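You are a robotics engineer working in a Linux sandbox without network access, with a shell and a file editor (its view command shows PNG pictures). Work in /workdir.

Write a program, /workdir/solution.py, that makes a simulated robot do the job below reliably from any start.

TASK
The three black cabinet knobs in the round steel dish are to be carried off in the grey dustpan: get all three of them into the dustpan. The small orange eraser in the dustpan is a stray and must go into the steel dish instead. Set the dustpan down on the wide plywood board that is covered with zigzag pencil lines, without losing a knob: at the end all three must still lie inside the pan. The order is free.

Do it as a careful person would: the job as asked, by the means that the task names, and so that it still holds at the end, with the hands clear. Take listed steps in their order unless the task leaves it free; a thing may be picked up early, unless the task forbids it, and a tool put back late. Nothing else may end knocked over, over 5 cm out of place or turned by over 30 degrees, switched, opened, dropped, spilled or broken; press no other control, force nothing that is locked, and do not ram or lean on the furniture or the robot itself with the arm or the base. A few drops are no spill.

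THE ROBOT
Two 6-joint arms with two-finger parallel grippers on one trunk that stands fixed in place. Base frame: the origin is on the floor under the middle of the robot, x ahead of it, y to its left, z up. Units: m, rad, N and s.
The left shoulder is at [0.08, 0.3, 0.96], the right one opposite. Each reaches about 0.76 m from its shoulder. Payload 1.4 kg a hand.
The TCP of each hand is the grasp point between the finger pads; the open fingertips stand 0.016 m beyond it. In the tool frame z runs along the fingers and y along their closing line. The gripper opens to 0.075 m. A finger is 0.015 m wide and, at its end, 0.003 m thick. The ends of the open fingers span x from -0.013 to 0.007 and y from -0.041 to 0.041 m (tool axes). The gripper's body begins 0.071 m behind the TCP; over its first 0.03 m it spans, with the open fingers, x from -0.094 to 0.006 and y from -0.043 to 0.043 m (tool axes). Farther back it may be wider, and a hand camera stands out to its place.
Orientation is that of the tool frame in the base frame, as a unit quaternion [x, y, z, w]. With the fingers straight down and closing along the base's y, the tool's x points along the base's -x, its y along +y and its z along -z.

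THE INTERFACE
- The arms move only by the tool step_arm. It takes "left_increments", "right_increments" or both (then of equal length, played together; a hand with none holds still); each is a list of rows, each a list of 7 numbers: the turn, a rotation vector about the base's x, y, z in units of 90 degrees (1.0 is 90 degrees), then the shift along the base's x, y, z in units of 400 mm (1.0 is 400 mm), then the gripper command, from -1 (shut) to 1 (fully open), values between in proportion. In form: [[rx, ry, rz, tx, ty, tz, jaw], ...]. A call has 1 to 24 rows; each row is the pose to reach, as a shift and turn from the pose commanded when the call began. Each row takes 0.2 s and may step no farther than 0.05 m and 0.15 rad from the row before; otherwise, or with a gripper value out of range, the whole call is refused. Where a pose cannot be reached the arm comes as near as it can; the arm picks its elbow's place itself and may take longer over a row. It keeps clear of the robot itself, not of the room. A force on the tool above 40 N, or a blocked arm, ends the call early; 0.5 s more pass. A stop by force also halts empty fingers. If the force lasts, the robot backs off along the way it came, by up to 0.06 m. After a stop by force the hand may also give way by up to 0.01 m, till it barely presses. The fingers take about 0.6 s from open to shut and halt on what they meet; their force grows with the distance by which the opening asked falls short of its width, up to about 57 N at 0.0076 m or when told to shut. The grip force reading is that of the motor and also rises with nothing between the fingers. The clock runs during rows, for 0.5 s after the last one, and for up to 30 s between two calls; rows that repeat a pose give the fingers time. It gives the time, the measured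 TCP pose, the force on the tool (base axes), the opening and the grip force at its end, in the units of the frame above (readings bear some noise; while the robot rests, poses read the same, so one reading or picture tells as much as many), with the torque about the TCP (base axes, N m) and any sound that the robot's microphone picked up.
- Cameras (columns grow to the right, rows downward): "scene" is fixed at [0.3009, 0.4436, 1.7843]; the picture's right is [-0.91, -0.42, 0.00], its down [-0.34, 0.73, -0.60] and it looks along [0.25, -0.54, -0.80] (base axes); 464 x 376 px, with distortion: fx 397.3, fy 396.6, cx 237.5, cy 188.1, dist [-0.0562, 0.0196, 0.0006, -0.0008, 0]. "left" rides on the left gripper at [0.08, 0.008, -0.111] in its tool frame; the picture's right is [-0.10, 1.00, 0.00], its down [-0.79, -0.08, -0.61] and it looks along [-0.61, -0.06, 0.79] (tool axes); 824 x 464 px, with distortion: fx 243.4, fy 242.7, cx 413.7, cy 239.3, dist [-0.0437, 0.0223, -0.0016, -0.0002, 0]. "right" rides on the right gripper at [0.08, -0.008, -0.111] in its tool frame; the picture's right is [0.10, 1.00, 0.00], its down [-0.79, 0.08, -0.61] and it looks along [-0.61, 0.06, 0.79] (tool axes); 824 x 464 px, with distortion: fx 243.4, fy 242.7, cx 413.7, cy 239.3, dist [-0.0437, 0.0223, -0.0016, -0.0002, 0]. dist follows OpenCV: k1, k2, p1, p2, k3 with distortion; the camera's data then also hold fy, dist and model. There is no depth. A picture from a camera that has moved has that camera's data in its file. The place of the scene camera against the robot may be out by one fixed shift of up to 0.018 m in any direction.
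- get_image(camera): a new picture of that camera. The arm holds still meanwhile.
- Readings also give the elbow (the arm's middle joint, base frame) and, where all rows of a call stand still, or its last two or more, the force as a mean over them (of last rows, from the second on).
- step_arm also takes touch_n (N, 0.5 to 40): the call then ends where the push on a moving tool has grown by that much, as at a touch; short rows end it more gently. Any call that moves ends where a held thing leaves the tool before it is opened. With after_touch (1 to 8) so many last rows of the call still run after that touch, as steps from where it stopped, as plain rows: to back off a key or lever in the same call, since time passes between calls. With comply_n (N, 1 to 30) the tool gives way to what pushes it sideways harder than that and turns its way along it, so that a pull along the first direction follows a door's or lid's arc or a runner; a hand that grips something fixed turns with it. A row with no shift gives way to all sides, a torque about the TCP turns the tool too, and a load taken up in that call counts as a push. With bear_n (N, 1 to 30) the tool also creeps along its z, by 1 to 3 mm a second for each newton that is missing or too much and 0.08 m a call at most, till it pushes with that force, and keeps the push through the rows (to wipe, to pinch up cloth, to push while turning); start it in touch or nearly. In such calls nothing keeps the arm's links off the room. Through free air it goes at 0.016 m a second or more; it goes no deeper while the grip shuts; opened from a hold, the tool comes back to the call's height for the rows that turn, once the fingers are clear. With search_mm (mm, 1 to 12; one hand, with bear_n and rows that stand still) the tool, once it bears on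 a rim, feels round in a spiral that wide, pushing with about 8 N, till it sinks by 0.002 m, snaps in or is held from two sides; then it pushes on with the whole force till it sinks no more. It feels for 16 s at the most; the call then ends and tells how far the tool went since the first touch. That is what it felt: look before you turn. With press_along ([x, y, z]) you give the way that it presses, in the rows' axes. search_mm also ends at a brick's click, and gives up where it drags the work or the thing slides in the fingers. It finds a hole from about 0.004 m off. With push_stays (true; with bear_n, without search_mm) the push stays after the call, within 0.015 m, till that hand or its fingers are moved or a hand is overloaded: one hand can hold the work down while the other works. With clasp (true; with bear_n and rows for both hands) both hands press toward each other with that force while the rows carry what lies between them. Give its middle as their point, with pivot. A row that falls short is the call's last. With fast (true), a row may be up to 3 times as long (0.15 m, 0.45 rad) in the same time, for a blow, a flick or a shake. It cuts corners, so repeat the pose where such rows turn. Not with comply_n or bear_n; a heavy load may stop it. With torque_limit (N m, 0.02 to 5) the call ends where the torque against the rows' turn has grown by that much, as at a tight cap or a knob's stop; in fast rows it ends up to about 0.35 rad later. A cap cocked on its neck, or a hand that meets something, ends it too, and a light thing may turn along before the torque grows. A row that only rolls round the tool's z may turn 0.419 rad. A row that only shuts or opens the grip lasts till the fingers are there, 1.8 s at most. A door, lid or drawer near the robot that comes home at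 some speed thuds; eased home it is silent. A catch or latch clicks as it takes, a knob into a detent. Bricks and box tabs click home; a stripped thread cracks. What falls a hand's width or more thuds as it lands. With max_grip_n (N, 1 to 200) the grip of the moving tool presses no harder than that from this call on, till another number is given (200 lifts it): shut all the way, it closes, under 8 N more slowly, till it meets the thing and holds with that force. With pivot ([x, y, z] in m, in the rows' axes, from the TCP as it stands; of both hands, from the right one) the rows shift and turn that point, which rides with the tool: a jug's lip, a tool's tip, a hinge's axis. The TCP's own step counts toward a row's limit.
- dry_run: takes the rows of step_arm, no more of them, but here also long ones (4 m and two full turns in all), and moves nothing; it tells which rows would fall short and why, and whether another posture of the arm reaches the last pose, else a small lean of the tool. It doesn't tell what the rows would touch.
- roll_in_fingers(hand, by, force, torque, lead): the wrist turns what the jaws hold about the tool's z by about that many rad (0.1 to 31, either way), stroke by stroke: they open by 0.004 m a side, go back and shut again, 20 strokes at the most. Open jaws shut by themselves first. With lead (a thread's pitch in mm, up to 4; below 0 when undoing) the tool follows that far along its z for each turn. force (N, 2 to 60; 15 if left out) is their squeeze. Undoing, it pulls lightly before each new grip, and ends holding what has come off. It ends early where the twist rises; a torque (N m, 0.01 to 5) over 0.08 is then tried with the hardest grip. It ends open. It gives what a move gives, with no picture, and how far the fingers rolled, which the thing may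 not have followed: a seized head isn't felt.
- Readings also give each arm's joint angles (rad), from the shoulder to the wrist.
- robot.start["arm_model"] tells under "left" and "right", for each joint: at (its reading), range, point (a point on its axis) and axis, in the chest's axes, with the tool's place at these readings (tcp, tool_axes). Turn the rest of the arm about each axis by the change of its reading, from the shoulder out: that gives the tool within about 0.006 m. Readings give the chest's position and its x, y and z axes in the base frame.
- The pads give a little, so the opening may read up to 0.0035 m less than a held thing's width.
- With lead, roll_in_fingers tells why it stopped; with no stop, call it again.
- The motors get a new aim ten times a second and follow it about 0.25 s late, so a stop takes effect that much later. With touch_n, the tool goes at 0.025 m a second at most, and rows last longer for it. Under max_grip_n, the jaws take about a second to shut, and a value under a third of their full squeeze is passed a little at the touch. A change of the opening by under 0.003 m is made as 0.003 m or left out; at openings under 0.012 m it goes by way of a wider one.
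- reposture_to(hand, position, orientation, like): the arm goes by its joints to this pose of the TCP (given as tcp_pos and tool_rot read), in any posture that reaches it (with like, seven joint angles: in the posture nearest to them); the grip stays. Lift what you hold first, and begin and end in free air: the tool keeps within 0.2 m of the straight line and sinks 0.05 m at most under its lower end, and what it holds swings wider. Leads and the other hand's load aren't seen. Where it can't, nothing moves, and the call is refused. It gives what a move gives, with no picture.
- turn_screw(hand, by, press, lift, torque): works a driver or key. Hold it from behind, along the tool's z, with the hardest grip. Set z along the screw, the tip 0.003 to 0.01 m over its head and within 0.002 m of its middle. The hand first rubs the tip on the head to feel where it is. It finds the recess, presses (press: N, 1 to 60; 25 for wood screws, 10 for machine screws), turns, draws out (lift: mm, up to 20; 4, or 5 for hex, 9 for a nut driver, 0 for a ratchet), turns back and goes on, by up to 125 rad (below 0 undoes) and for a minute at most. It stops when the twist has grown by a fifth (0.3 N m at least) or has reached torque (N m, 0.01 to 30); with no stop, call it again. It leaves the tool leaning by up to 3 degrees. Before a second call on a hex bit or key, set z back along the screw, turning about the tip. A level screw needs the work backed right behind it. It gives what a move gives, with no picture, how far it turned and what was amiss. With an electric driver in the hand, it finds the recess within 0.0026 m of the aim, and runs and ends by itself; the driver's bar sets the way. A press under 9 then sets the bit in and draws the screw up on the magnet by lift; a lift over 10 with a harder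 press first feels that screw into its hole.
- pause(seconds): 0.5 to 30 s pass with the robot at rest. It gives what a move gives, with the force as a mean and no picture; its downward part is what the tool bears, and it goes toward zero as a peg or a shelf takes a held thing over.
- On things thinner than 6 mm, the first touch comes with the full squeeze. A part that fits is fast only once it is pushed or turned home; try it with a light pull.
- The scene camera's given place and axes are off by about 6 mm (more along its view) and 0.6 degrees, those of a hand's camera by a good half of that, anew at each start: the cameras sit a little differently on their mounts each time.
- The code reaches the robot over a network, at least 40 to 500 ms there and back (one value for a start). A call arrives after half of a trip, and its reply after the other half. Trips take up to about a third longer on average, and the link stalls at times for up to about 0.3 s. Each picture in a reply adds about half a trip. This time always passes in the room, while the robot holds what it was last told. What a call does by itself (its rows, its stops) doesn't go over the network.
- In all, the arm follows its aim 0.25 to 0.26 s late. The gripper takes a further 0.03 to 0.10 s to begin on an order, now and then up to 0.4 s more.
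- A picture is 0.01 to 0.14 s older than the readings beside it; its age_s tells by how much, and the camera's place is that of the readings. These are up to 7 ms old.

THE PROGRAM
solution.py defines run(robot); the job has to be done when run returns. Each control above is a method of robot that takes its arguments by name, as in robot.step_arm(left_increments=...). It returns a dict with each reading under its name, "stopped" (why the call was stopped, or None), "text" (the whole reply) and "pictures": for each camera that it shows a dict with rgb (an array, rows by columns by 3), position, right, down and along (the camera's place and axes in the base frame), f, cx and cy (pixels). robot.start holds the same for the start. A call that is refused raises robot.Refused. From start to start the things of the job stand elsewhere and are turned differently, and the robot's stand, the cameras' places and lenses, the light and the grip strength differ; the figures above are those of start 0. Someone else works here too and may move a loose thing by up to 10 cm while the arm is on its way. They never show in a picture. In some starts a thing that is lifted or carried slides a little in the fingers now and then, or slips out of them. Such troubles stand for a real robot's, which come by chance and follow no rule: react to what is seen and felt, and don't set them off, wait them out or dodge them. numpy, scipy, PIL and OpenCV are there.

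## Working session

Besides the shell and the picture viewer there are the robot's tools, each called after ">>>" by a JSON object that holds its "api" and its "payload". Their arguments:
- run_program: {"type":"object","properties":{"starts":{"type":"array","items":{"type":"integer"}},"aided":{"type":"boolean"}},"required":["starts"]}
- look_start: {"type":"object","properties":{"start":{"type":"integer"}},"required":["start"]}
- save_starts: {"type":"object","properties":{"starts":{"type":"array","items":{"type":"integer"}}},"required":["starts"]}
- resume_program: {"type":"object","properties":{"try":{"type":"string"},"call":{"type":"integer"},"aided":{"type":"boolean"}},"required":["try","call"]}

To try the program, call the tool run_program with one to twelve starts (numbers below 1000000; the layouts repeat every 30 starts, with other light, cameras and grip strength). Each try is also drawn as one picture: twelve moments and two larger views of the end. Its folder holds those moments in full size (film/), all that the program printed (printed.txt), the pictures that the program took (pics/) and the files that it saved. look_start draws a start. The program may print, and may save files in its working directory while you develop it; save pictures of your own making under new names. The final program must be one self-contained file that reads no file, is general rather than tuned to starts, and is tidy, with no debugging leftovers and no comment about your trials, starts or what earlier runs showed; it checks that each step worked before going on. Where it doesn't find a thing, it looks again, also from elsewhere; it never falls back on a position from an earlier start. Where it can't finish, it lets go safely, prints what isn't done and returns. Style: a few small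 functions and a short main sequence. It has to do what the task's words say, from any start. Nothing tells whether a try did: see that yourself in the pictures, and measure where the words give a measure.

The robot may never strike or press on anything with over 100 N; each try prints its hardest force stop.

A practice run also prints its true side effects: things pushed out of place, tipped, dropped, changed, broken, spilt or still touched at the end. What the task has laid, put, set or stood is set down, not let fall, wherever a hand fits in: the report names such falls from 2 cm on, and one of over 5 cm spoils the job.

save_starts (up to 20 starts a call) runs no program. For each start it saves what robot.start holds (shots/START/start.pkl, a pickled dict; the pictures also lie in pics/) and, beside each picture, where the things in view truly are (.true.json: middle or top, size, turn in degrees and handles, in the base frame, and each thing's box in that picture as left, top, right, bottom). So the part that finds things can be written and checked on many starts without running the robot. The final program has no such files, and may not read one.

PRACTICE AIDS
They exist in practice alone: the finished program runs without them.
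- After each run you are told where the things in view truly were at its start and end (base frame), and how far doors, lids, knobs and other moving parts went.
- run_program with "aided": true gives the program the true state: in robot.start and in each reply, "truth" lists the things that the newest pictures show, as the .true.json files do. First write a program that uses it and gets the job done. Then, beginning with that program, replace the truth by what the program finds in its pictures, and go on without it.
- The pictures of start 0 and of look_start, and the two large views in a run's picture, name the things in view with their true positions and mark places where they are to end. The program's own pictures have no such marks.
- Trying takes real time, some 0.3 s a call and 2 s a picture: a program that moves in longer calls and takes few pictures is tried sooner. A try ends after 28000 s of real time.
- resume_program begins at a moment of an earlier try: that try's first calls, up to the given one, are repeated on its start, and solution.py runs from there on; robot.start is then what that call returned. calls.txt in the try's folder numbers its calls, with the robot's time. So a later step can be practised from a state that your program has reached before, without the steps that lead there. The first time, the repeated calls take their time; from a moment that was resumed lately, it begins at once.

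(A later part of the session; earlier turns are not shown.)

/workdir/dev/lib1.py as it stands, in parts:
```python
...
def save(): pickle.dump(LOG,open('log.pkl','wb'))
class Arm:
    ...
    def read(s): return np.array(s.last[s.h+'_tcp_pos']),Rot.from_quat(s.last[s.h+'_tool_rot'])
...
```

>>> {"api": "run_program", "payload": {"starts": [0], "aided": true}}

```text
start 0: the program ran to its end; ended at 121 s after 116 calls; force stops 0; side effects: shelf panel was pushed out of place; picture: runs/004_start0/film.png
truly, at the start (base frame, m): cabinet knob middle [0.54, 0.265, 0.926], turned 0.0 degrees; dustpan middle [0.598, 0.03, 0.932], turned -180.0 degrees; cabinet knob middle [0.54, 0.215, 0.926], turned 0.0 degrees; eraser middle [0.6, 0.1, 0.909], turned 0.0 degrees; steel parts dish middle [0.565, 0.24, 0.921], turned 0.0 degrees; cabinet knob middle [0.59, 0.24, 0.926], turned 0.0 degrees; dustpan top [0.56, 0.03, 0.905], turned -180.0 degrees; penciled shelf panel middle [0.598, -0.389, 0.909], turned -70.0 degrees; second nail middle [0.798, -0.134, 0.958], slid to 0.0 (shut 0.0, open 0.026)
truly, at the end (base frame, m): cabinet knob middle [0.629, -0.321, 0.934], turned -22.0 degrees; dustpan middle [0.626, -0.338, 0.95], turned 179.0 degrees; cabinet knob middle [0.631, -0.37, 0.934], turned -19.0 degrees; eraser middle [0.564, -0.274, 0.928], turned -1.0 degrees; steel parts dish middle [0.565, 0.24, 0.921], turned 0.0 degrees; cabinet knob middle [0.591, -0.342, 0.934], turned -23.0 degrees; dustpan top [0.588, -0.337, 0.923], turned 179.0 degrees; penciled shelf panel middle [0.606, -0.447, 0.909], turned -79.0 degrees; cleat middle [0.819, 0.203, 0.927], turned -95.0 degrees; trim strip middle [0.795, -0.074, 0.941], turned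 -87.0 degrees; pine batten middle [0.807, -0.07, 0.919], turned -94.0 degrees; shelf end middle [0.844, 0.21, 0.909], turned -84.0 degrees
truly, parts that move: second nail slides from 0 (shut) to 26 (open) mm: 0 at the start, 0 to 0 on the way, 0 at the end; second cleat screw slides from 0 (shut) to 24 (open) mm: 0 at the start, 0 to 0 on the way, 0 at the end; first cleat screw slides from 0 (shut) to 24 (open) mm: 0 at the start, 0 to 0 on the way, 0 at the end; first nail slides from 0 (shut) to 26 (open) mm: 0 at the start, 0 to 0 on the way, 0 at the end; cordless drill chuck turns from 0 (shut) to 360 (open) degrees: 0 at the start, 0 to 0 on the way, 0 at the end; cordless drill trigger slides from 0 (shut) to 8 (open) mm: -0 at the start, -0 to -0 on the way, -0 at the end
 [0.565, 0.24, 0.921], 0.0, 0), ('cabinet', [0.592, -0.32, 0.945], -23.0, 3), ('pencile', [0.606, -0.447, 0.909], -79.0, 0)]
   -> [ 0.618 -0.509  0.941]
112.7 r [ 0.6086 -0.429   0.958 ] [-179.6   35.8  179.1] lag [  52.4 -375.1   64.7] F [-3.2, 1.7, -2.2] T [-0.54, -0.1, -0.12] w 0.0028 57.1 q4 0.29  []
   TRUTH [('cabinet', [0.624, -0.306, 0.936], -22.0, 3), ('dustpan', [0.621, -0.322, 0.952], 179.0, 3), ('cabinet', [0.625, -0.356, 0.937], -20.0, 3), ('eraser', [0.558, -0.258, 0.93], -2.0, 3), ('steel p', [0.565, 0.24, 0.921], 0.0, 0), ('cabinet', [0.585, -0.327, 0.938], -23.0, 3), ('pencile', [0.606, -0.447, 0.909], -79.0, 0)]
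   -> [ 0.618 -0.509  0.936]
114.3 r [ 0.6067 -0.4281  0.9529] [ 179.8   35.2 -179.3] lag [  63.9 -455.9   47.9] F [-4.4, 2.3, -2.3] T [-0.41, -0.18, -0.02] w 0.0028 56.6 q4 0.29  []
   TRUTH [('cabinet', [0.629, -0.308, 0.946], -22.0, 1), ('dustpan', [0.626, -0.325, 0.963], 179.0, 1), ('cabinet', [0.631, -0.358, 0.947], -19.0, 1), ('eraser', [0.563, -0.26, 0.94], -1.0, 1), ('steel p', [0.565, 0.24, 0.921], 0.0, 0), ('cabinet', [0.59, -0.329, 0.947], -22.0, 1), ('pencile', [0.606, -0.447, 0.909], -79.0, 0)]
   -> [ 0.618 -0.509  0.932]
116.0 r [ 0.6032 -0.4388  0.9388] [-180.    33.6 -179.6] lag [  78.8 -526.1   41. ] F [1.7, 0.0, -4.7] T [-0.39, 0.06, 0.0] w 0.0028 57.0 q4 0.25  []
   TRUTH [('cabinet', [0.629, -0.32, 0.939], -22.0, 2), ('dustpan', [0.626, -0.337, 0.955], 179.0, 2), ('cabinet', [0.631, -0.37, 0.94], -19.0, 2), ('eraser', [0.564, -0.272, 0.932], -2.0, 2), ('steel p', [0.565, 0.24, 0.921], 0.0, 0), ('cabinet', [0.59, -0.341, 0.94], -23.0, 2), ('pencile', [0.606, -0.447, 0.909], -79.0, 0)]
117.5 r [ 0.6085 -0.4347  0.9491] [ 179.6   35.9 -178. ] lag [  73.4 -529.9   30.9] F [-0.5, -0.2, -1.2] T [-0.08, 0.07, -0.01] w 0.0358 0.0 q4 0.27  []
   -> [ 0.588 -0.509  1.006]
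118.4 r [ 0.6093 -0.4361  0.9546] [ 179.6   36.7 -178. ] lag [  52.3 -602.5   82.5] F [-0.9, 0.5, -1.4] T [-0.11, -0.08, 0.02] w 0.0358 0.1 q4 0.27  []
   -> [ 0.45 -0.28  1.1 ]
120.6 r [ 0.4837 -0.3054  1.0771] [-179.8   27.5 -179.9] lag [  21.2 -577.2  105.7] F [3.5, -0.4, 1.6] T [0.02, -0.07, 0.03] w 0.0746 0.0 q4 0.68  []
   TRUTH [('cabinet', [0.629, -0.321, 0.934], -22.0, 0), ('dustpan', [0.626, -0.338, 0.95], 179.0, 0), ('cabinet', [0.631, -0.37, 0.934], -19.0, 0), ('eraser', [0.564, -0.274, 0.928], -1.0, 0), ('steel p', [0.565, 0.24, 0.921], 0.0, 0), ('cabinet', [0.591, -0.342, 0.934], -23.0, 0), ('pencile', [0.606, -0.447, 0.909], -79.0, 0)]
```

```bash
cd /workdir; python3 - <<'EOF'
import re
for l in open('runs/004_start0/printed.txt').read().split('\n')[:200]:
    if 'TRUTH' in l:
        l=re.sub(r"\('(steel p|pencile)', \[.*?\].*?\),? ?",'',l).replace("'cabinet'",'k').replace("'dustpan'",'p').replace("'eraser'",'e').replace('0.','.').replace(', ',',')
    l=re.sub(r' T \[.*?\]','',l); l=re.sub(r'\[ *-?1[5-8]\d\.\d? .*?\] lag','lag',l)
    print(l[:210])
EOF
```

```text
   -> [0.3061 0.2978 0.985 ]
1.5 l [0.3046 0.2979 0.981 ] lag [ 1.3 -0.1  4. ] F [-1.1, -0.4, -3.0] w 0.075 0.0 q4 1.70  []
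   -> [0.45 0.22 1.09]
3.5 l [0.4512 0.2215 1.0961] lag [ 0.3 -1.6 -2. ] F [-9.0, 2.3, -8.4] w 0.075 0.1 q4 0.83  []
   -> [ 0.38   -0.3026  0.985 ]
5.1 r [ 0.3791 -0.3021  0.9793] lag [ 0.7 -0.5  5.7] F [0.6, -1.0, -2.0] w 0.075 0.0 q4 1.32  []
   -> [ 0.45 -0.22  1.09]
6.9 r [ 0.4472 -0.2217  1.0975] lag [ 3.7  1.3 -1.7] F [-8.2, -2.5, -8.4] w 0.075 0.1 q4 0.84  []
fingers left [-2.1  6.2  4.1] 0.8676390792384292 66
calib left [-0.61  0.14  2.41] [-2.2 -0.4 -1.1] 0.79 170
fingers right [-4.6  1.8  1.9] 0.8693203781590317 66
calib right [ 0.  -4.3  0.7] [-5.2  7.5 -3.2] 0.82 173
   -> [0.52  0.215 0.991]
9.7 l [0.5185 0.2112 0.9893] lag [ 1.7  2.1 -0.2] F [-8.4, 1.3, -3.3] w 0.044 0.0 q4 0.91  []
calib left [-0.75 -0.69  2.13] [-3.2 -0.4 -6.7] 0.79 120
   -> [0.535 0.215 0.951]
11.3 l [0.5369 0.2138 0.9576] lag [-0.   3.3 -6.8] F [-8.8, 0.8, -2.5] w 0.044 0.0 q4 0.95  []
   -> [0.54  0.215 0.937]
12.6 l [0.5402 0.2159 0.9366] lag [-0.1  2.3 -6.4] F [-6.9, 1.0, -0.9] w 0.044 0.1 q4 0.98  []
   -> [0.54  0.215 0.931]
13.8 l [0.5403 0.2167 0.9287] lag [-0.5  0.6 -4.1] F [6.8, -1.0, 2.9] w 0.044 0.1 q4 1.01  []
16.6 l [0.5414 0.2149 0.9297] lag [-1.5  2.4 -5. ] F [-5.6, 1.1, -0.5] w 0.0167 21.9 q4 1.01  []
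   TRUTH [(k,[.54,.265,.926],.0,0),(p,[.598,.03,.932],-18.0,0),(k,[.542,.218,.926],1.0,0),(e,[.6,.1,.909],.0,0),(k,[.59,.24,.926],.0,0),]
   -> [0.535 0.215 0.981]
18.3 l [0.5309 0.2163 0.9787] lag [ 2.6  1.  -2.7] F [-12.1, 1.6, -4.7] w 0.0167 21.5 q4 0.81  []
   TRUTH [(k,[.54,.265,.926],.0,0),(p,[.598,.03,.932],-18.0,0),(k,[.532,.22,.976],1.0,0),(e,[.6,.1,.909],.0,0),(k,[.59,.24,.926],.0,0),]
   -> [0.585 0.    0.981]
21.1 l [0.5843 0.0056 0.9781] [-144.    37.1  157.2] lag [ 2.  -1.6 -0.9] F [9.8, -4.3, 3.5] w 0.0167 21.3 q4 0.52  []
calib left [-0.3   0.83  2.26] [ 1.1  0.5 -4. ] 0.75 110
   -> [0.6   0.    0.941]
22.7 l [ 0.5996 -0.001   0.9329] [-142.6   36.3  156.2] lag [ 2.3 -0.4  7. ] F [-0.4, -0.2, -1.4] w 0.0167 21.4 q4 0.76  []
   -> [0.6   0.    0.927]
23.6 l [ 0.6023 -0.0011  0.9263] [-142.2   37.5  155.2] lag [0.1 0.8 7.6] F [7.3, -5.0, 1.4] w 0.0167 21.4 q4 0.84  []
   -> [0.6   0.    0.921]
24.8 l [ 0.6021 -0.0011  0.9263] [-141.8   37.7  154.3] lag [-1.8  1.8  2.4] F [12.4, -7.5, 2.1] w 0.0167 21.8 q4 0.88  []
   TRUTH [(k,[.54,.265,.926],.0,0),(p,[.598,.03,.932],-18.0,0),(k,[.602,-.002,.92],-18.0,23),(e,[.6,.1,.909],.0,0),(k,[.59,.24,.926],.0,0),]
27.1 l [ 0.6016 -0.002   0.9256] [-141.7   37.6  154.3] lag [-1.4  2.7  3.1] F [0.1, -0.5, 0.1] w 0.0397 0.0 q4 0.88  []
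   -> [0.58  0.    0.981]
28.3 l [0.5807 0.0041 0.9718] [-143.    36.2  155.6] lag [-2.2 -1.4 12.4] F [-4.5, 3.2, -3.6] w 0.0397 0.0 q4 0.78  []
   TRUTH [(k,[.54,.265,.926],.0,0),(p,[.598,.03,.932],-18.0,0),(k,[.603,-.002,.916],-18.0,0),(e,[.6,.1,.909],.0,0),(k,[.59,.24,.926],.0,0),]
   -> [0.52  0.265 0.983]
31.0 l [0.5172 0.2591 0.9911] lag [0.6 1.6 5.4] F [-8.9, 0.8, -5.7] w 0.0437 0.1 q4 1.00  []
calib left [-0.93 -0.66  2.53] [-3.6 -0.2 -6.2] 0.81 127
   -> [0.535 0.265 0.943]
33.0 l [0.5357 0.2653 0.9539] lag [ 0.1  1.3 -5.5] F [-7.9, 0.1, -2.3] w 0.0437 0.0 q4 1.05  []
   -> [0.54  0.265 0.929]
34.4 l [0.5411 0.2656 0.9279] lag [-1.   0.5 -4.5] F [3.2, 0.0, 2.4] w 0.0437 0.0 q4 1.06  []
   -> [0.54  0.265 0.923]
35.6 l [0.5403 0.2653 0.9191] lag [-1.4  0.2 -0.6] F [10.7, -0.5, 4.4] w 0.0437 0.0 q4 1.10  []
37.6 l [0.5404 0.2656 0.9187] lag [-1.5 -0.1 -0.2] F [-1.7, 0.6, 0.9] w 0.0298 21.2 q4 1.10  []
   TRUTH [(k,[.54,.268,.927],.0,0),(p,[.598,.03,.932],-18.0,0),(k,[.603,-.002,.916],-18.0,0),(e,[.6,.1,.909],.0,0),(k,[.59,.24,.926],.0,0),]
   -> [0.535 0.265 0.973]
39.5 l [0.5325 0.2662 0.9639] lag [ 0.9 -1.3  8.8] F [-9.1, 0.7, -5.2] w 0.0298 21.2 q4 0.93  []
   TRUTH [(k,[.532,.269,.972],.0,0),(p,[.598,.03,.932],-18.0,0),(k,[.603,-.002,.916],-18.0,0),(e,[.6,.1,.909],.0,0),(k,[.59,.24,.926],.0,0),]
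   -> [0.585 0.045 0.973]
42.0 l [0.5825 0.0483 0.9845] [-149.6   36.   161.8] lag [ 2.6 -1.6 -3.2] F [1.1, -0.5, 1.5] w 0.0298 21.5 q4 0.59  []
calib left [-0.23  0.6   2.54] [-0.9 -1.4 -2.8] 0.74 121
   -> [0.6   0.045 0.933]
43.8 l [0.6019 0.0426 0.9344] [-148.1   35.3  160.7] lag [ 0.9  1.  -4.5] F [1.4, -1.5, 1.3] w 0.0298 21.3 q4 0.79  []
   -> [0.6   0.045 0.919]
44.9 l [0.6007 0.045  0.9137] [-148.5   34.5  161.1] lag [0.2 1.  0.8] F [8.0, -4.4, 1.8] w 0.0298 20.5 q4 0.87  []
   -> [0.6   0.045 0.913]
45.9 l [0.6008 0.0447 0.9134] [-148.6   34.8  160.9] lag [-0.6  1.3  0.4] F [6.1, -3.5, 2.7] w 0.0298 21.4 q4 0.89  []
   TRUTH [(k,[.599,.048,.917],-21.0,7),(p,[.598,.03,.932],18.0,0),(k,[.603,-.002,.916],-18.0,0),(e,[.6,.1,.909],.0,0),(k,[.59,.24,.926],.0,0),]
47.8 l [0.6007 0.0442 0.9132] [-148.5   34.7  160.9] lag [-0.5  1.8  0.6] F [-1.3, -0.7, -0.6] w 0.0398 0.1 q4 0.89  []
   -> [0.58  0.045 0.973]
49.0 l [0.581  0.0482 0.9623] [-149.4   33.5  161.6] lag [-1.8 -1.5 11.3] F [-5.5, 4.5, -4.7] w 0.0398 0.0 q4 0.78  []
   TRUTH [(k,[.6,.047,.916],-21.0,0),(p,[.598,.03,.932],18.0,0),(k,[.603,-.002,.916],-18.0,0),(e,[.6,.1,.909],.0,0),(k,[.59,.24,.926],.0,0),]
   -> [0.57  0.24  0.987]
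51.3 l [0.5684 0.238  1.0033] lag [ 0.1 -1.3 -4.3] F [3.9, -0.9, 2.8] w 0.0438 0.2 q4 0.52  []
calib left [-1.01 -0.36  2.35] [-2.  -1.  -4.4] 0.79 104
   -> [0.585 0.24  0.947]
53.0 l [0.5838 0.2383 0.9439] lag [ 1.3 -0.  -1. ] F [-10.8, 1.1, -5.3] w 0.0438 0.0 q4 0.58  []
   -> [0.59  0.24  0.933]
54.2 l [0.5906 0.2388 0.9306] lag [0.6 1.2 1.2] F [-4.1, 0.0, -1.0] w 0.0438 0.1 q4 0.64  []
   -> [0.59  0.24  0.927]
55.2 l [0.5893 0.2394 0.9228] lag [1.2 1.8 5.4] F [6.0, -0.7, 1.1] w 0.0438 0.0 q4 0.69  []
57.3 l [0.5884 0.2408 0.9229] lag [2.1 0.4 5.2] F [-3.7, -0.2, -0.3] w 0.0298 21.6 q4 0.70  []
   TRUTH [(k,[.6,.047,.916],-21.0,0),(p,[.598,.03,.932],18.0,0),(k,[.603,-.002,.916],-18.0,0),(e,[.6,.1,.909],.0,0),(k,[.589,.243,.928],1.0,0),]
   -> [0.585 0.24  0.977]
59.2 l [0.5855 0.2407 0.9728] lag [ 1.6 -0.2  9.4] F [-3.3, 0.0, -0.1] w 0.0298 21.2 q4 0.27  []
   TRUTH [(k,[.6,.047,.916],-21.0,0),(p,[.598,.03,.932],18.0,0),(k,[.603,-.002,.916],-18.0,0),(e,[.6,.1,.909],.0,0),(k,[.586,.244,.98],1.0,2),]
   -> [0.545 0.025 0.977]
61.7 l [0.5425 0.0281 0.9789] [-146.5   28.7  162.6] lag [ 3.8 -1.2  7.8] F [-11.5, 7.0, -5.4] w 0.0298 21.3 q4 0.58  []
calib left [-0.06  0.57  1.99] [-0.3  0.2 -3.4] 0.74 128
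   -> [0.56  0.025 0.937]
63.5 l [0.5607 0.0251 0.939 ] [-146.5   28.9  162.9] lag [ 3.1 -1.2  5.7] F [-3.5, 1.9, -0.2] w 0.0298 21.3 q4 0.72  []
   -> [0.56  0.025 0.923]
64.7 l [0.5605 0.0247 0.9163] [-147.    28.   163.2] lag [ 2.5 -0.9 12.5] F [10.0, -7.4, 2.3] w 0.0298 21.7 q4 0.81  []
   -> [0.56  0.025 0.917]
65.7 l [0.5611 0.0245 0.9137] [-146.8   28.4  162.4] lag [ 1.4 -0.3 15.8] F [7.1, -4.7, 2.0] w 0.0298 22.1 q4 0.85  []
   TRUTH [(k,[.6,.047,.916],-21.0,0),(p,[.598,.03,.932],18.0,0),(k,[.603,-.002,.916],-18.0,0),(e,[.6,.1,.909],.0,0),(k,[.561,.026,.918],-21.0,7),]
67.6 l [0.5608 0.0237 0.913 ] [-146.7   28.4  162.3] lag [ 1.7  0.4 16.5] F [0.6, -0.8, -0.1] w 0.0398 0.0 q4 0.85  []
   -> [0.54  0.025 0.977]
68.8 l [0.5428 0.026  0.9708] [-147.2   28.   162.9] lag [-1.2 -0.6 22.6] F [-2.3, 1.7, -4.0] w 0.0398 0.1 q4 0.66  []
   TRUTH [(k,[.6,.047,.916],-21.0,0),(p,[.598,.03,.932],18.0,0),(k,[.603,-.002,.916],-18.0,0),(e,[.6,.1,.909],.0,0),(k,[.562,.026,.916],-21.0,0),]
   -> [0.577 0.1   0.973]
70.9 l [0.5736 0.0957 0.979 ] lag [ 2.6  1.9 16.1] F [-10.8, 4.4, -5.7] w 0.0398 0.1 q4 0.76  []
calib left [-0.74 -0.45  2.15] [-1.7 -0.7 -5.5] 0.76 115
   -> [0.592 0.1   0.933]
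72.7 l [0.5923 0.1013 0.9462] lag [2.6 0.6 3.1] F [1.5, -1.6, 2.5] w 0.0398 0.0 q4 0.78  []
   -> [0.597 0.1   0.919]
74.0 l [0.5968 0.0995 0.916 ] lag [2.8 1.  6.1] F [-9.0, 3.0, -2.2] w 0.0398 0.0 q4 0.80  []
   -> [0.597 0.1   0.913]
75.0 l [0.5979 0.0993 0.9109] lag [1.9 1.8 8.1] F [-0.1, 0.1, 2.0] w 0.0398 0.1 q4 0.83  []
78.3 l [0.5988 0.1003 0.9103] lag [1.  0.8 8.8] F [6.0, -2.4, 1.7] w 0.0 42.8 q4 0.85  []
   -> [0.582 0.1   0.968]
79.8 l [0.5812 0.102  0.9545] lag [ 1.6 -1.4 22.1] F [-0.3, 1.1, -2.9] w 0.0 41.8 q4 0.67  []
   TRUTH [(k,[.6,.047,.916],-21.0,0),(p,[.598,.03,.932],18.0,0),(k,[.603,-.002,.916],-18.0,0),(e,[.534,.095,.91],-1.0,0),(k,[.562,.026,.916],-21.0,0),]
   -> [0.565 0.24  0.97 ]
81.8 l [0.5667 0.2392 0.9777] lag [-0.1 -0.4 14.3] F [6.2, -1.3, 2.5] w 0.0 42.1 q4 1.17  []
   -> [0.565 0.24  0.935]
83.5 l [0.5624 0.2389 0.9363] lag [ 2.5  0.7 13.1] F [1.3, -0.3, -0.4] w 0.0 41.7 q4 1.36  []
   -> [0.565 0.24  0.925]
84.8 l [0.5671 0.2399 0.9336] lag [0.5 0.8 4.7] F [0.0, -0.2, 0.7] w 0.0 41.6 q4 1.38  []
85.9 l [0.567  0.2397 0.9336] lag [0.6 1.  4.7] F [-0.9, -0.5, 0.4] w 0.04 0.2 q4 1.38  []
   -> [0.545 0.24  0.985]
87.1 l [0.5448 0.2415 0.9719] lag [ 0.8 -0.7 17.8] F [5.4, -0.3, 1.1] w 0.04 0.0 q4 1.30  []
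   TRUTH [(k,[.6,.047,.916],-21.0,0),(p,[.598,.03,.932],18.0,0),(k,[.603,-.002,.916],-18.0,0),(e,[.534,.095,.91],-1.0,0),(k,[.562,.026,.916],-21.0,0),]
   -> [0.45 0.22 1.09]
89.2 l [0.4507 0.2203 1.0993] lag [ 0.7 -1.1  9.3] F [0.1, 0.9, -0.8] w 0.075 0.1 q4 0.74  []
   -> [ 0.56  -0.09   0.988]
91.5 r [ 0.5585 -0.0907  0.9825] lag [4.3 2.9 3.8] F [6.1, 2.2, 1.0] w 0.036 0.1 q4 0.38  []
calib right [ 0.41 -5.51  1.87] [-4.6  9.8 -3.9] 0.62 100
   -> [ 0.585 -0.09   0.938]
93.4 r [ 0.5873 -0.0853  0.9401] lag [ 2.1 -1.5  1.8] F [-7.1, -2.3, -1.6] w 0.036 0.1 q4 0.43  []
   -> [ 0.59  -0.09   0.924]
94.7 r [ 0.5905 -0.0901  0.9239] lag [ 1.7 -1.5  1.9] F [-6.9, -2.5, -1.1] w 0.036 0.1 q4 0.46  []
   -> [ 0.59  -0.09   0.918]
95.8 r [ 0.5885 -0.0909  0.9141] lag [ 3.2 -0.7  5.7] F [-5.4, -1.8, -3.1] w 0.036 0.1 q4 0.56  []
97.7 r [ 0.5886 -0.0901  0.9144] lag [ 3.1 -1.5  5.4] F [-5.1, -1.5, -0.1] w 0.0028 57.0 q4 0.56  []
   TRUTH [(k,[.601,.04,.916],-22.0,0),(p,[.599,.023,.932],18.0,0),(k,[.604,-.009,.916],-19.0,0),(e,[.535,.087,.91],-1.0,0),(k,[.563,.019,.916],-22.0,0),]
   -> [ 0.59  -0.09   0.938]
99.8 r [ 0.5841 -0.0989  0.9333] lag [ 9.   7.  10.1] F [-0.8, 0.3, -1.8] w 0.0028 57.8 q4 0.30  []
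   TRUTH [(k,[.601,.032,.929],-22.0,3),(p,[.598,.015,.945],179.0,3),(k,[.603,-.018,.931],-19.0,3),(e,[.535,.079,.921],-1.0,3),(k,[.562,.011,.931],-22.0,3),]
   -> [ 0.58  -0.09   0.968]
101.2 r [ 0.584  -0.0991  0.933 ] lag [ 4.8 15.7 44.9] F [-1.0, -0.5, -2.0] w 0.0028 56.8 q4 0.30  []
   TRUTH [(k,[.601,.031,.928],-22.0,3),(p,[.598,.015,.945],179.0,3),(k,[.603,-.018,.931],-19.0,3),(e,[.535,.079,.921],-1.0,3),(k,[.562,.011,.93],-22.0,3),]
   TRUTH [(k,[.601,.031,.928],-22.0,3),(p,[.598,.015,.945],179.0,3),(k,[.603,-.018,.931],-19.0,3),(e,[.535,.079,.921],-1.0,3),(k,[.562,.011,.93],-22.0,3),]
   -> [ 0.618 -0.509  0.971]
106.2 r [ 0.6005 -0.3918  0.9424] lag [  22.  -101.5   73. ] F [4.2, -1.6, -2.4] w 0.0028 57.0 q4 0.31  []
   TRUTH [(k,[.627,-.272,.941],-23.0,3),(p,[.624,-.288,.958],178.0,3),(k,[.628,-.321,.944],-2.0,3),(e,[.562,-.223,.934],-2.0,3),(k,[.588,-.292,.943],-23.0,3),]
   -> [ 0.618 -0.509  0.956]
109.0 r [ 0.6133 -0.4067  0.9698] lag [  25.9 -203.9   59.6] F [-4.9, 2.4, -1.9] w 0.0028 56.8 q4 0.30  []
   TRUTH [(k,[.624,-.282,.936],-23.0,3),(p,[.621,-.299,.952],178.0,3),(k,[.625,-.332,.937],-2.0,3),(e,[.559,-.234,.932],-2.0,3),(k,[.585,-.302,.939],-23.0,3),]
   -> [ 0.618 -0.509  0.946]
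111.0 r [ 0.6006 -0.418   0.9234] lag [  43.8 -295.    81.6] F [6.6, -1.7, -5.1] w 0.0028 57.1 q4 0.30  []
   TRUTH [(k,[.631,-.3,.943],-23.0,3),(p,[.628,-.316,.96],178.0,3),(k,[.632,-.349,.946],-2.0,3),(e,[.566,-.251,.935],-2.0,3),(k,[.592,-.32,.945],-23.0,3),]
   -> [ 0.618 -0.509  0.941]
112.7 r [ 0.6086 -0.429   0.958 ] lag [  52.4 -375.1   64.7] F [-3.2, 1.7, -2.2] w 0.0028 57.1 q4 0.29  []
   TRUTH [(k,[.624,-.306,.936],-22.0,3),(p,[.621,-.322,.952],179.0,3),(k,[.625,-.356,.937],-2.0,3),(e,[.558,-.258,.93],-2.0,3),(k,[.585,-.327,.938],-23.0,3),]
   -> [ 0.618 -0.509  0.936]
114.3 r [ 0.6067 -0.4281  0.9529] lag [  63.9 -455.9   47.9] F [-4.4, 2.3, -2.3] w 0.0028 56.6 q4 0.29  []
   TRUTH [(k,[.629,-.308,.946],-22.0,1),(p,[.626,-.325,.963],179.0,1),(k,[.631,-.358,.947],-19.0,1),(e,[.563,-.26,.94],-1.0,1),(k,[.59,-.329,.947],-22.0,1),]
   -> [ 0.618 -0.509  0.932]
116.0 r [ 0.6032 -0.4388  0.9388] lag [  78.8 -526.1   41. ] F [1.7, 0.0, -4.7] w 0.0028 57.0 q4 0.25  []
   TRUTH [(k,[.629,-.32,.939],-22.0,2),(p,[.626,-.337,.955],179.0,2),(k,[.631,-.37,.94],-19.0,2),(e,[.564,-.272,.932],-2.0,2),(k,[.59,-.341,.94],-23.0,2),]
117.5 r [ 0.6085 -0.4347  0.9491] lag [  73.4 -529.9   30.9] F [-0.5, -0.2, -1.2] w 0.0358 0.0 q4 0.27  []
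   -> [ 0.588 -0.509  1.006]
118.4 r [ 0.6093 -0.4361  0.9546] lag [  52.3 -602.5   82.5] F [-0.9, 0.5, -1.4] w 0.0358 0.1 q4 0.27  []
   -> [ 0.45 -0.28  1.1 ]
120.6 r [ 0.4837 -0.3054  1.0771] lag [  21.2 -577.2  105.7] F [3.5, -0.4, 1.6] w 0.0746 0.0 q4 0.68  []
   TRUTH [(k,[.629,-.321,.934],-22.0,0),(p,[.626,-.338,.95],179.0,0),(k,[.631,-.37,.934],-19.0,0),(e,[.564,-.274,.928],-1.0,0),(k,[.591,-.342,.934],-23.0,0),]
```

View /workdir/runs/004_start0/film.png

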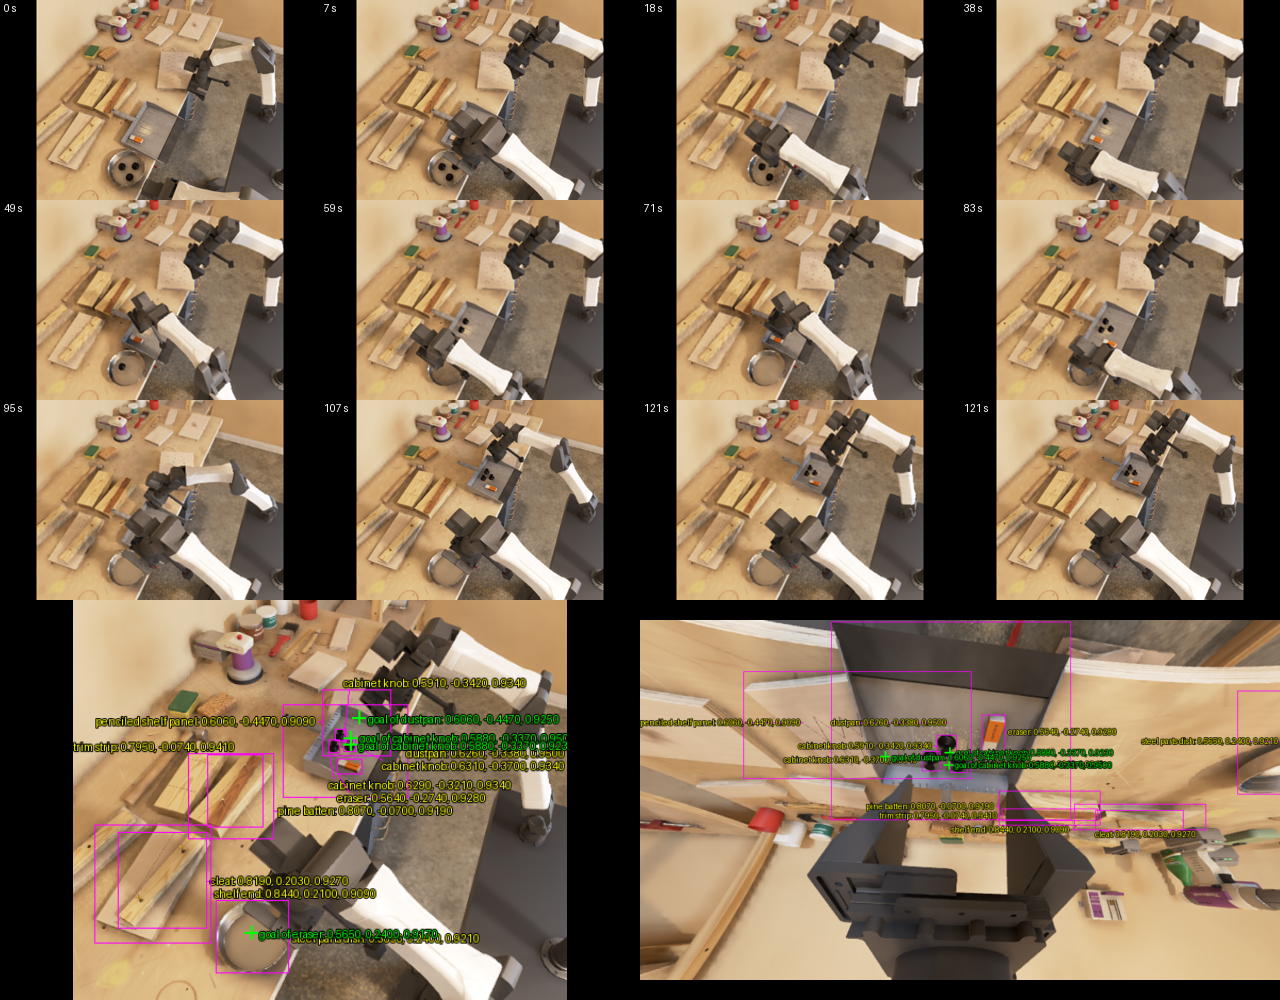

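```bash
cd /workdir
cd dev; python3 - <<'EOF'
import pickle,numpy as np
from PIL import Image, ImageDraw
L=pickle.load(open('../runs/004_start0/log.pkl','rb'))
P=[o for o in L if o['kind']=='pic']
for i,o in enumerate(P):
    e=[t['centre'] for t in o['truth'] if t['name']=='eraser']
    print(i,o['cam'],o['tag'],e,end='; ')
for o in L:
    if o['kind']=='move' and o['hand']=='right' and o['reply']['time_s']>97 and o['reply']['time_s']<107: print(o['reply']['right_wrist_torque'],o['reply']['right_force'],o['reply']['text'][-500:] if o['reply']['time_s']>106 else '')
im=Image.new('RGB',(1648,4*330))
for k,t in enumerate([3,6,7,24,25,27,33,36]):
    p=Image.fromarray(P[t]['pic']['rgb']).crop((0,0,824,330)); ImageDraw.Draw(p).text((5,5),f"{t} {P[t]['tag']}",fill=(255,0,0)); im.paste(p,((k%2)*824,(k//2)*330))
im.save('z.png')
EOF
```

```text
0 scene over [[0.6, 0.1, 0.909]]; 1 left over [[0.6, 0.1, 0.909]]; 2 right over [[0.6, 0.1, 0.909]]; 3 left knobhover [[0.6, 0.1, 0.909]]; 4 left knobat [[0.6, 0.1, 0.909]]; 5 left knobshut [[0.6, 0.1, 0.909]]; 6 left knobup [[0.6, 0.1, 0.909]]; 7 left panhover [[0.6, 0.1, 0.909]]; 8 left knobdown [[0.6, 0.1, 0.909]]; 9 left placed [[0.6, 0.1, 0.909]]; 10 left knobhover [[0.6, 0.1, 0.909]]; 11 left knobat [[0.6, 0.1, 0.909]]; 12 left knobshut [[0.6, 0.1, 0.909]]; 13 left knobup [[0.6, 0.1, 0.909]]; 14 left panhover [[0.6, 0.1, 0.909]]; 15 left knobdown [[0.6, 0.1, 0.909]]; 16 left placed [[0.6, 0.1, 0.909]]; 17 left knobhover [[0.6, 0.1, 0.909]]; 18 left knobat [[0.6, 0.1, 0.909]]; 19 left knobshut [[0.6, 0.1, 0.909]]; 20 left knobup [[0.6, 0.1, 0.909]]; 21 left panhover [[0.6, 0.1, 0.909]]; 22 left knobdown [[0.6, 0.1, 0.909]]; 23 left placed [[0.6, 0.1, 0.909]]; 24 left eraserhover [[0.6, 0.1, 0.909]]; 25 left eraserat [[0.534, 0.095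, 0.91]]; 26 left eraserup [[0.534, 0.095, 0.91]]; 27 left dishhover [[0.534, 0.095, 0.91]]; 28 left eraserplaced [[0.534, 0.095, 0.91]]; 29 left over2 [[0.534, 0.095, 0.91]]; 30 right wallhover [[0.534, 0.095, 0.91]]; 31 right wallat [[0.534, 0.095, 0.91]]; 32 scene wallat [[0.534, 0.095, 0.91]]; 33 right wallshut [[0.535, 0.087, 0.91]]; 34 right wallup [[0.535, 0.079, 0.921]]; 35 right wallup [[0.535, 0.079, 0.921]]; 36 scene wallup [[0.535, 0.079, 0.921]]; 37 left wallup [[0.535, 0.079, 0.921]]; 38 right boardhover [[0.572, -0.225, 0.953]]; 39 left boardhover [[0.568, -0.224, 0.944]]; 40 scene boardhover [[0.562, -0.223, 0.934]]; 41 right boarddown [[0.559, -0.234, 0.932]]; 42 right boarddown [[0.566, -0.251, 0.935]]; 43 right boarddown [[0.558, -0.258, 0.93]]; 44 right boarddown [[0.563, -0.26, 0.94]]; 45 right boarddown [[0.564, -0.272, 0.932]]; 46 right end [[0.564, -0.274, 0.928]]; 47 scene end [[0.564, -0.274, 0.928]]; [0.09, -0.21, 0.04] [-5.1, -1.5, -0.1] 
[-0.37, -0.07, 0.01] [-0.8, 0.3, -1.8] 
[-0.36, -0.12, -0.02] [-1.0, -0.5, -2.0] 
[-0.44, 0.18, -0.01] [4.2, -1.6, -2.4] 4, 0.18, -0.01]
right_grip_width: 0.0028
right_finger_force: 57.0
right_joint angles: [-0.195, 1.091, 0.0, 0.314, 1.299, 1.517, -0.145]
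right_elbow: [0.309, -0.349, 1.0822]
right hand out of reach, approached as far as the arm can: row 16 (row 16: the arm can't take that pose from this posture; short by 0.02 m and 0.0 rad)
right joints allow a turn about the tool's z of: [2.269, -1.92]
chest position: [0.0001, 0.0001, 0.9602]
chest axes: [[1.0, 0.0, -0.0001], [0.0, 1.0, 0.0], [0.0001, 0.0, 1.0]]
```

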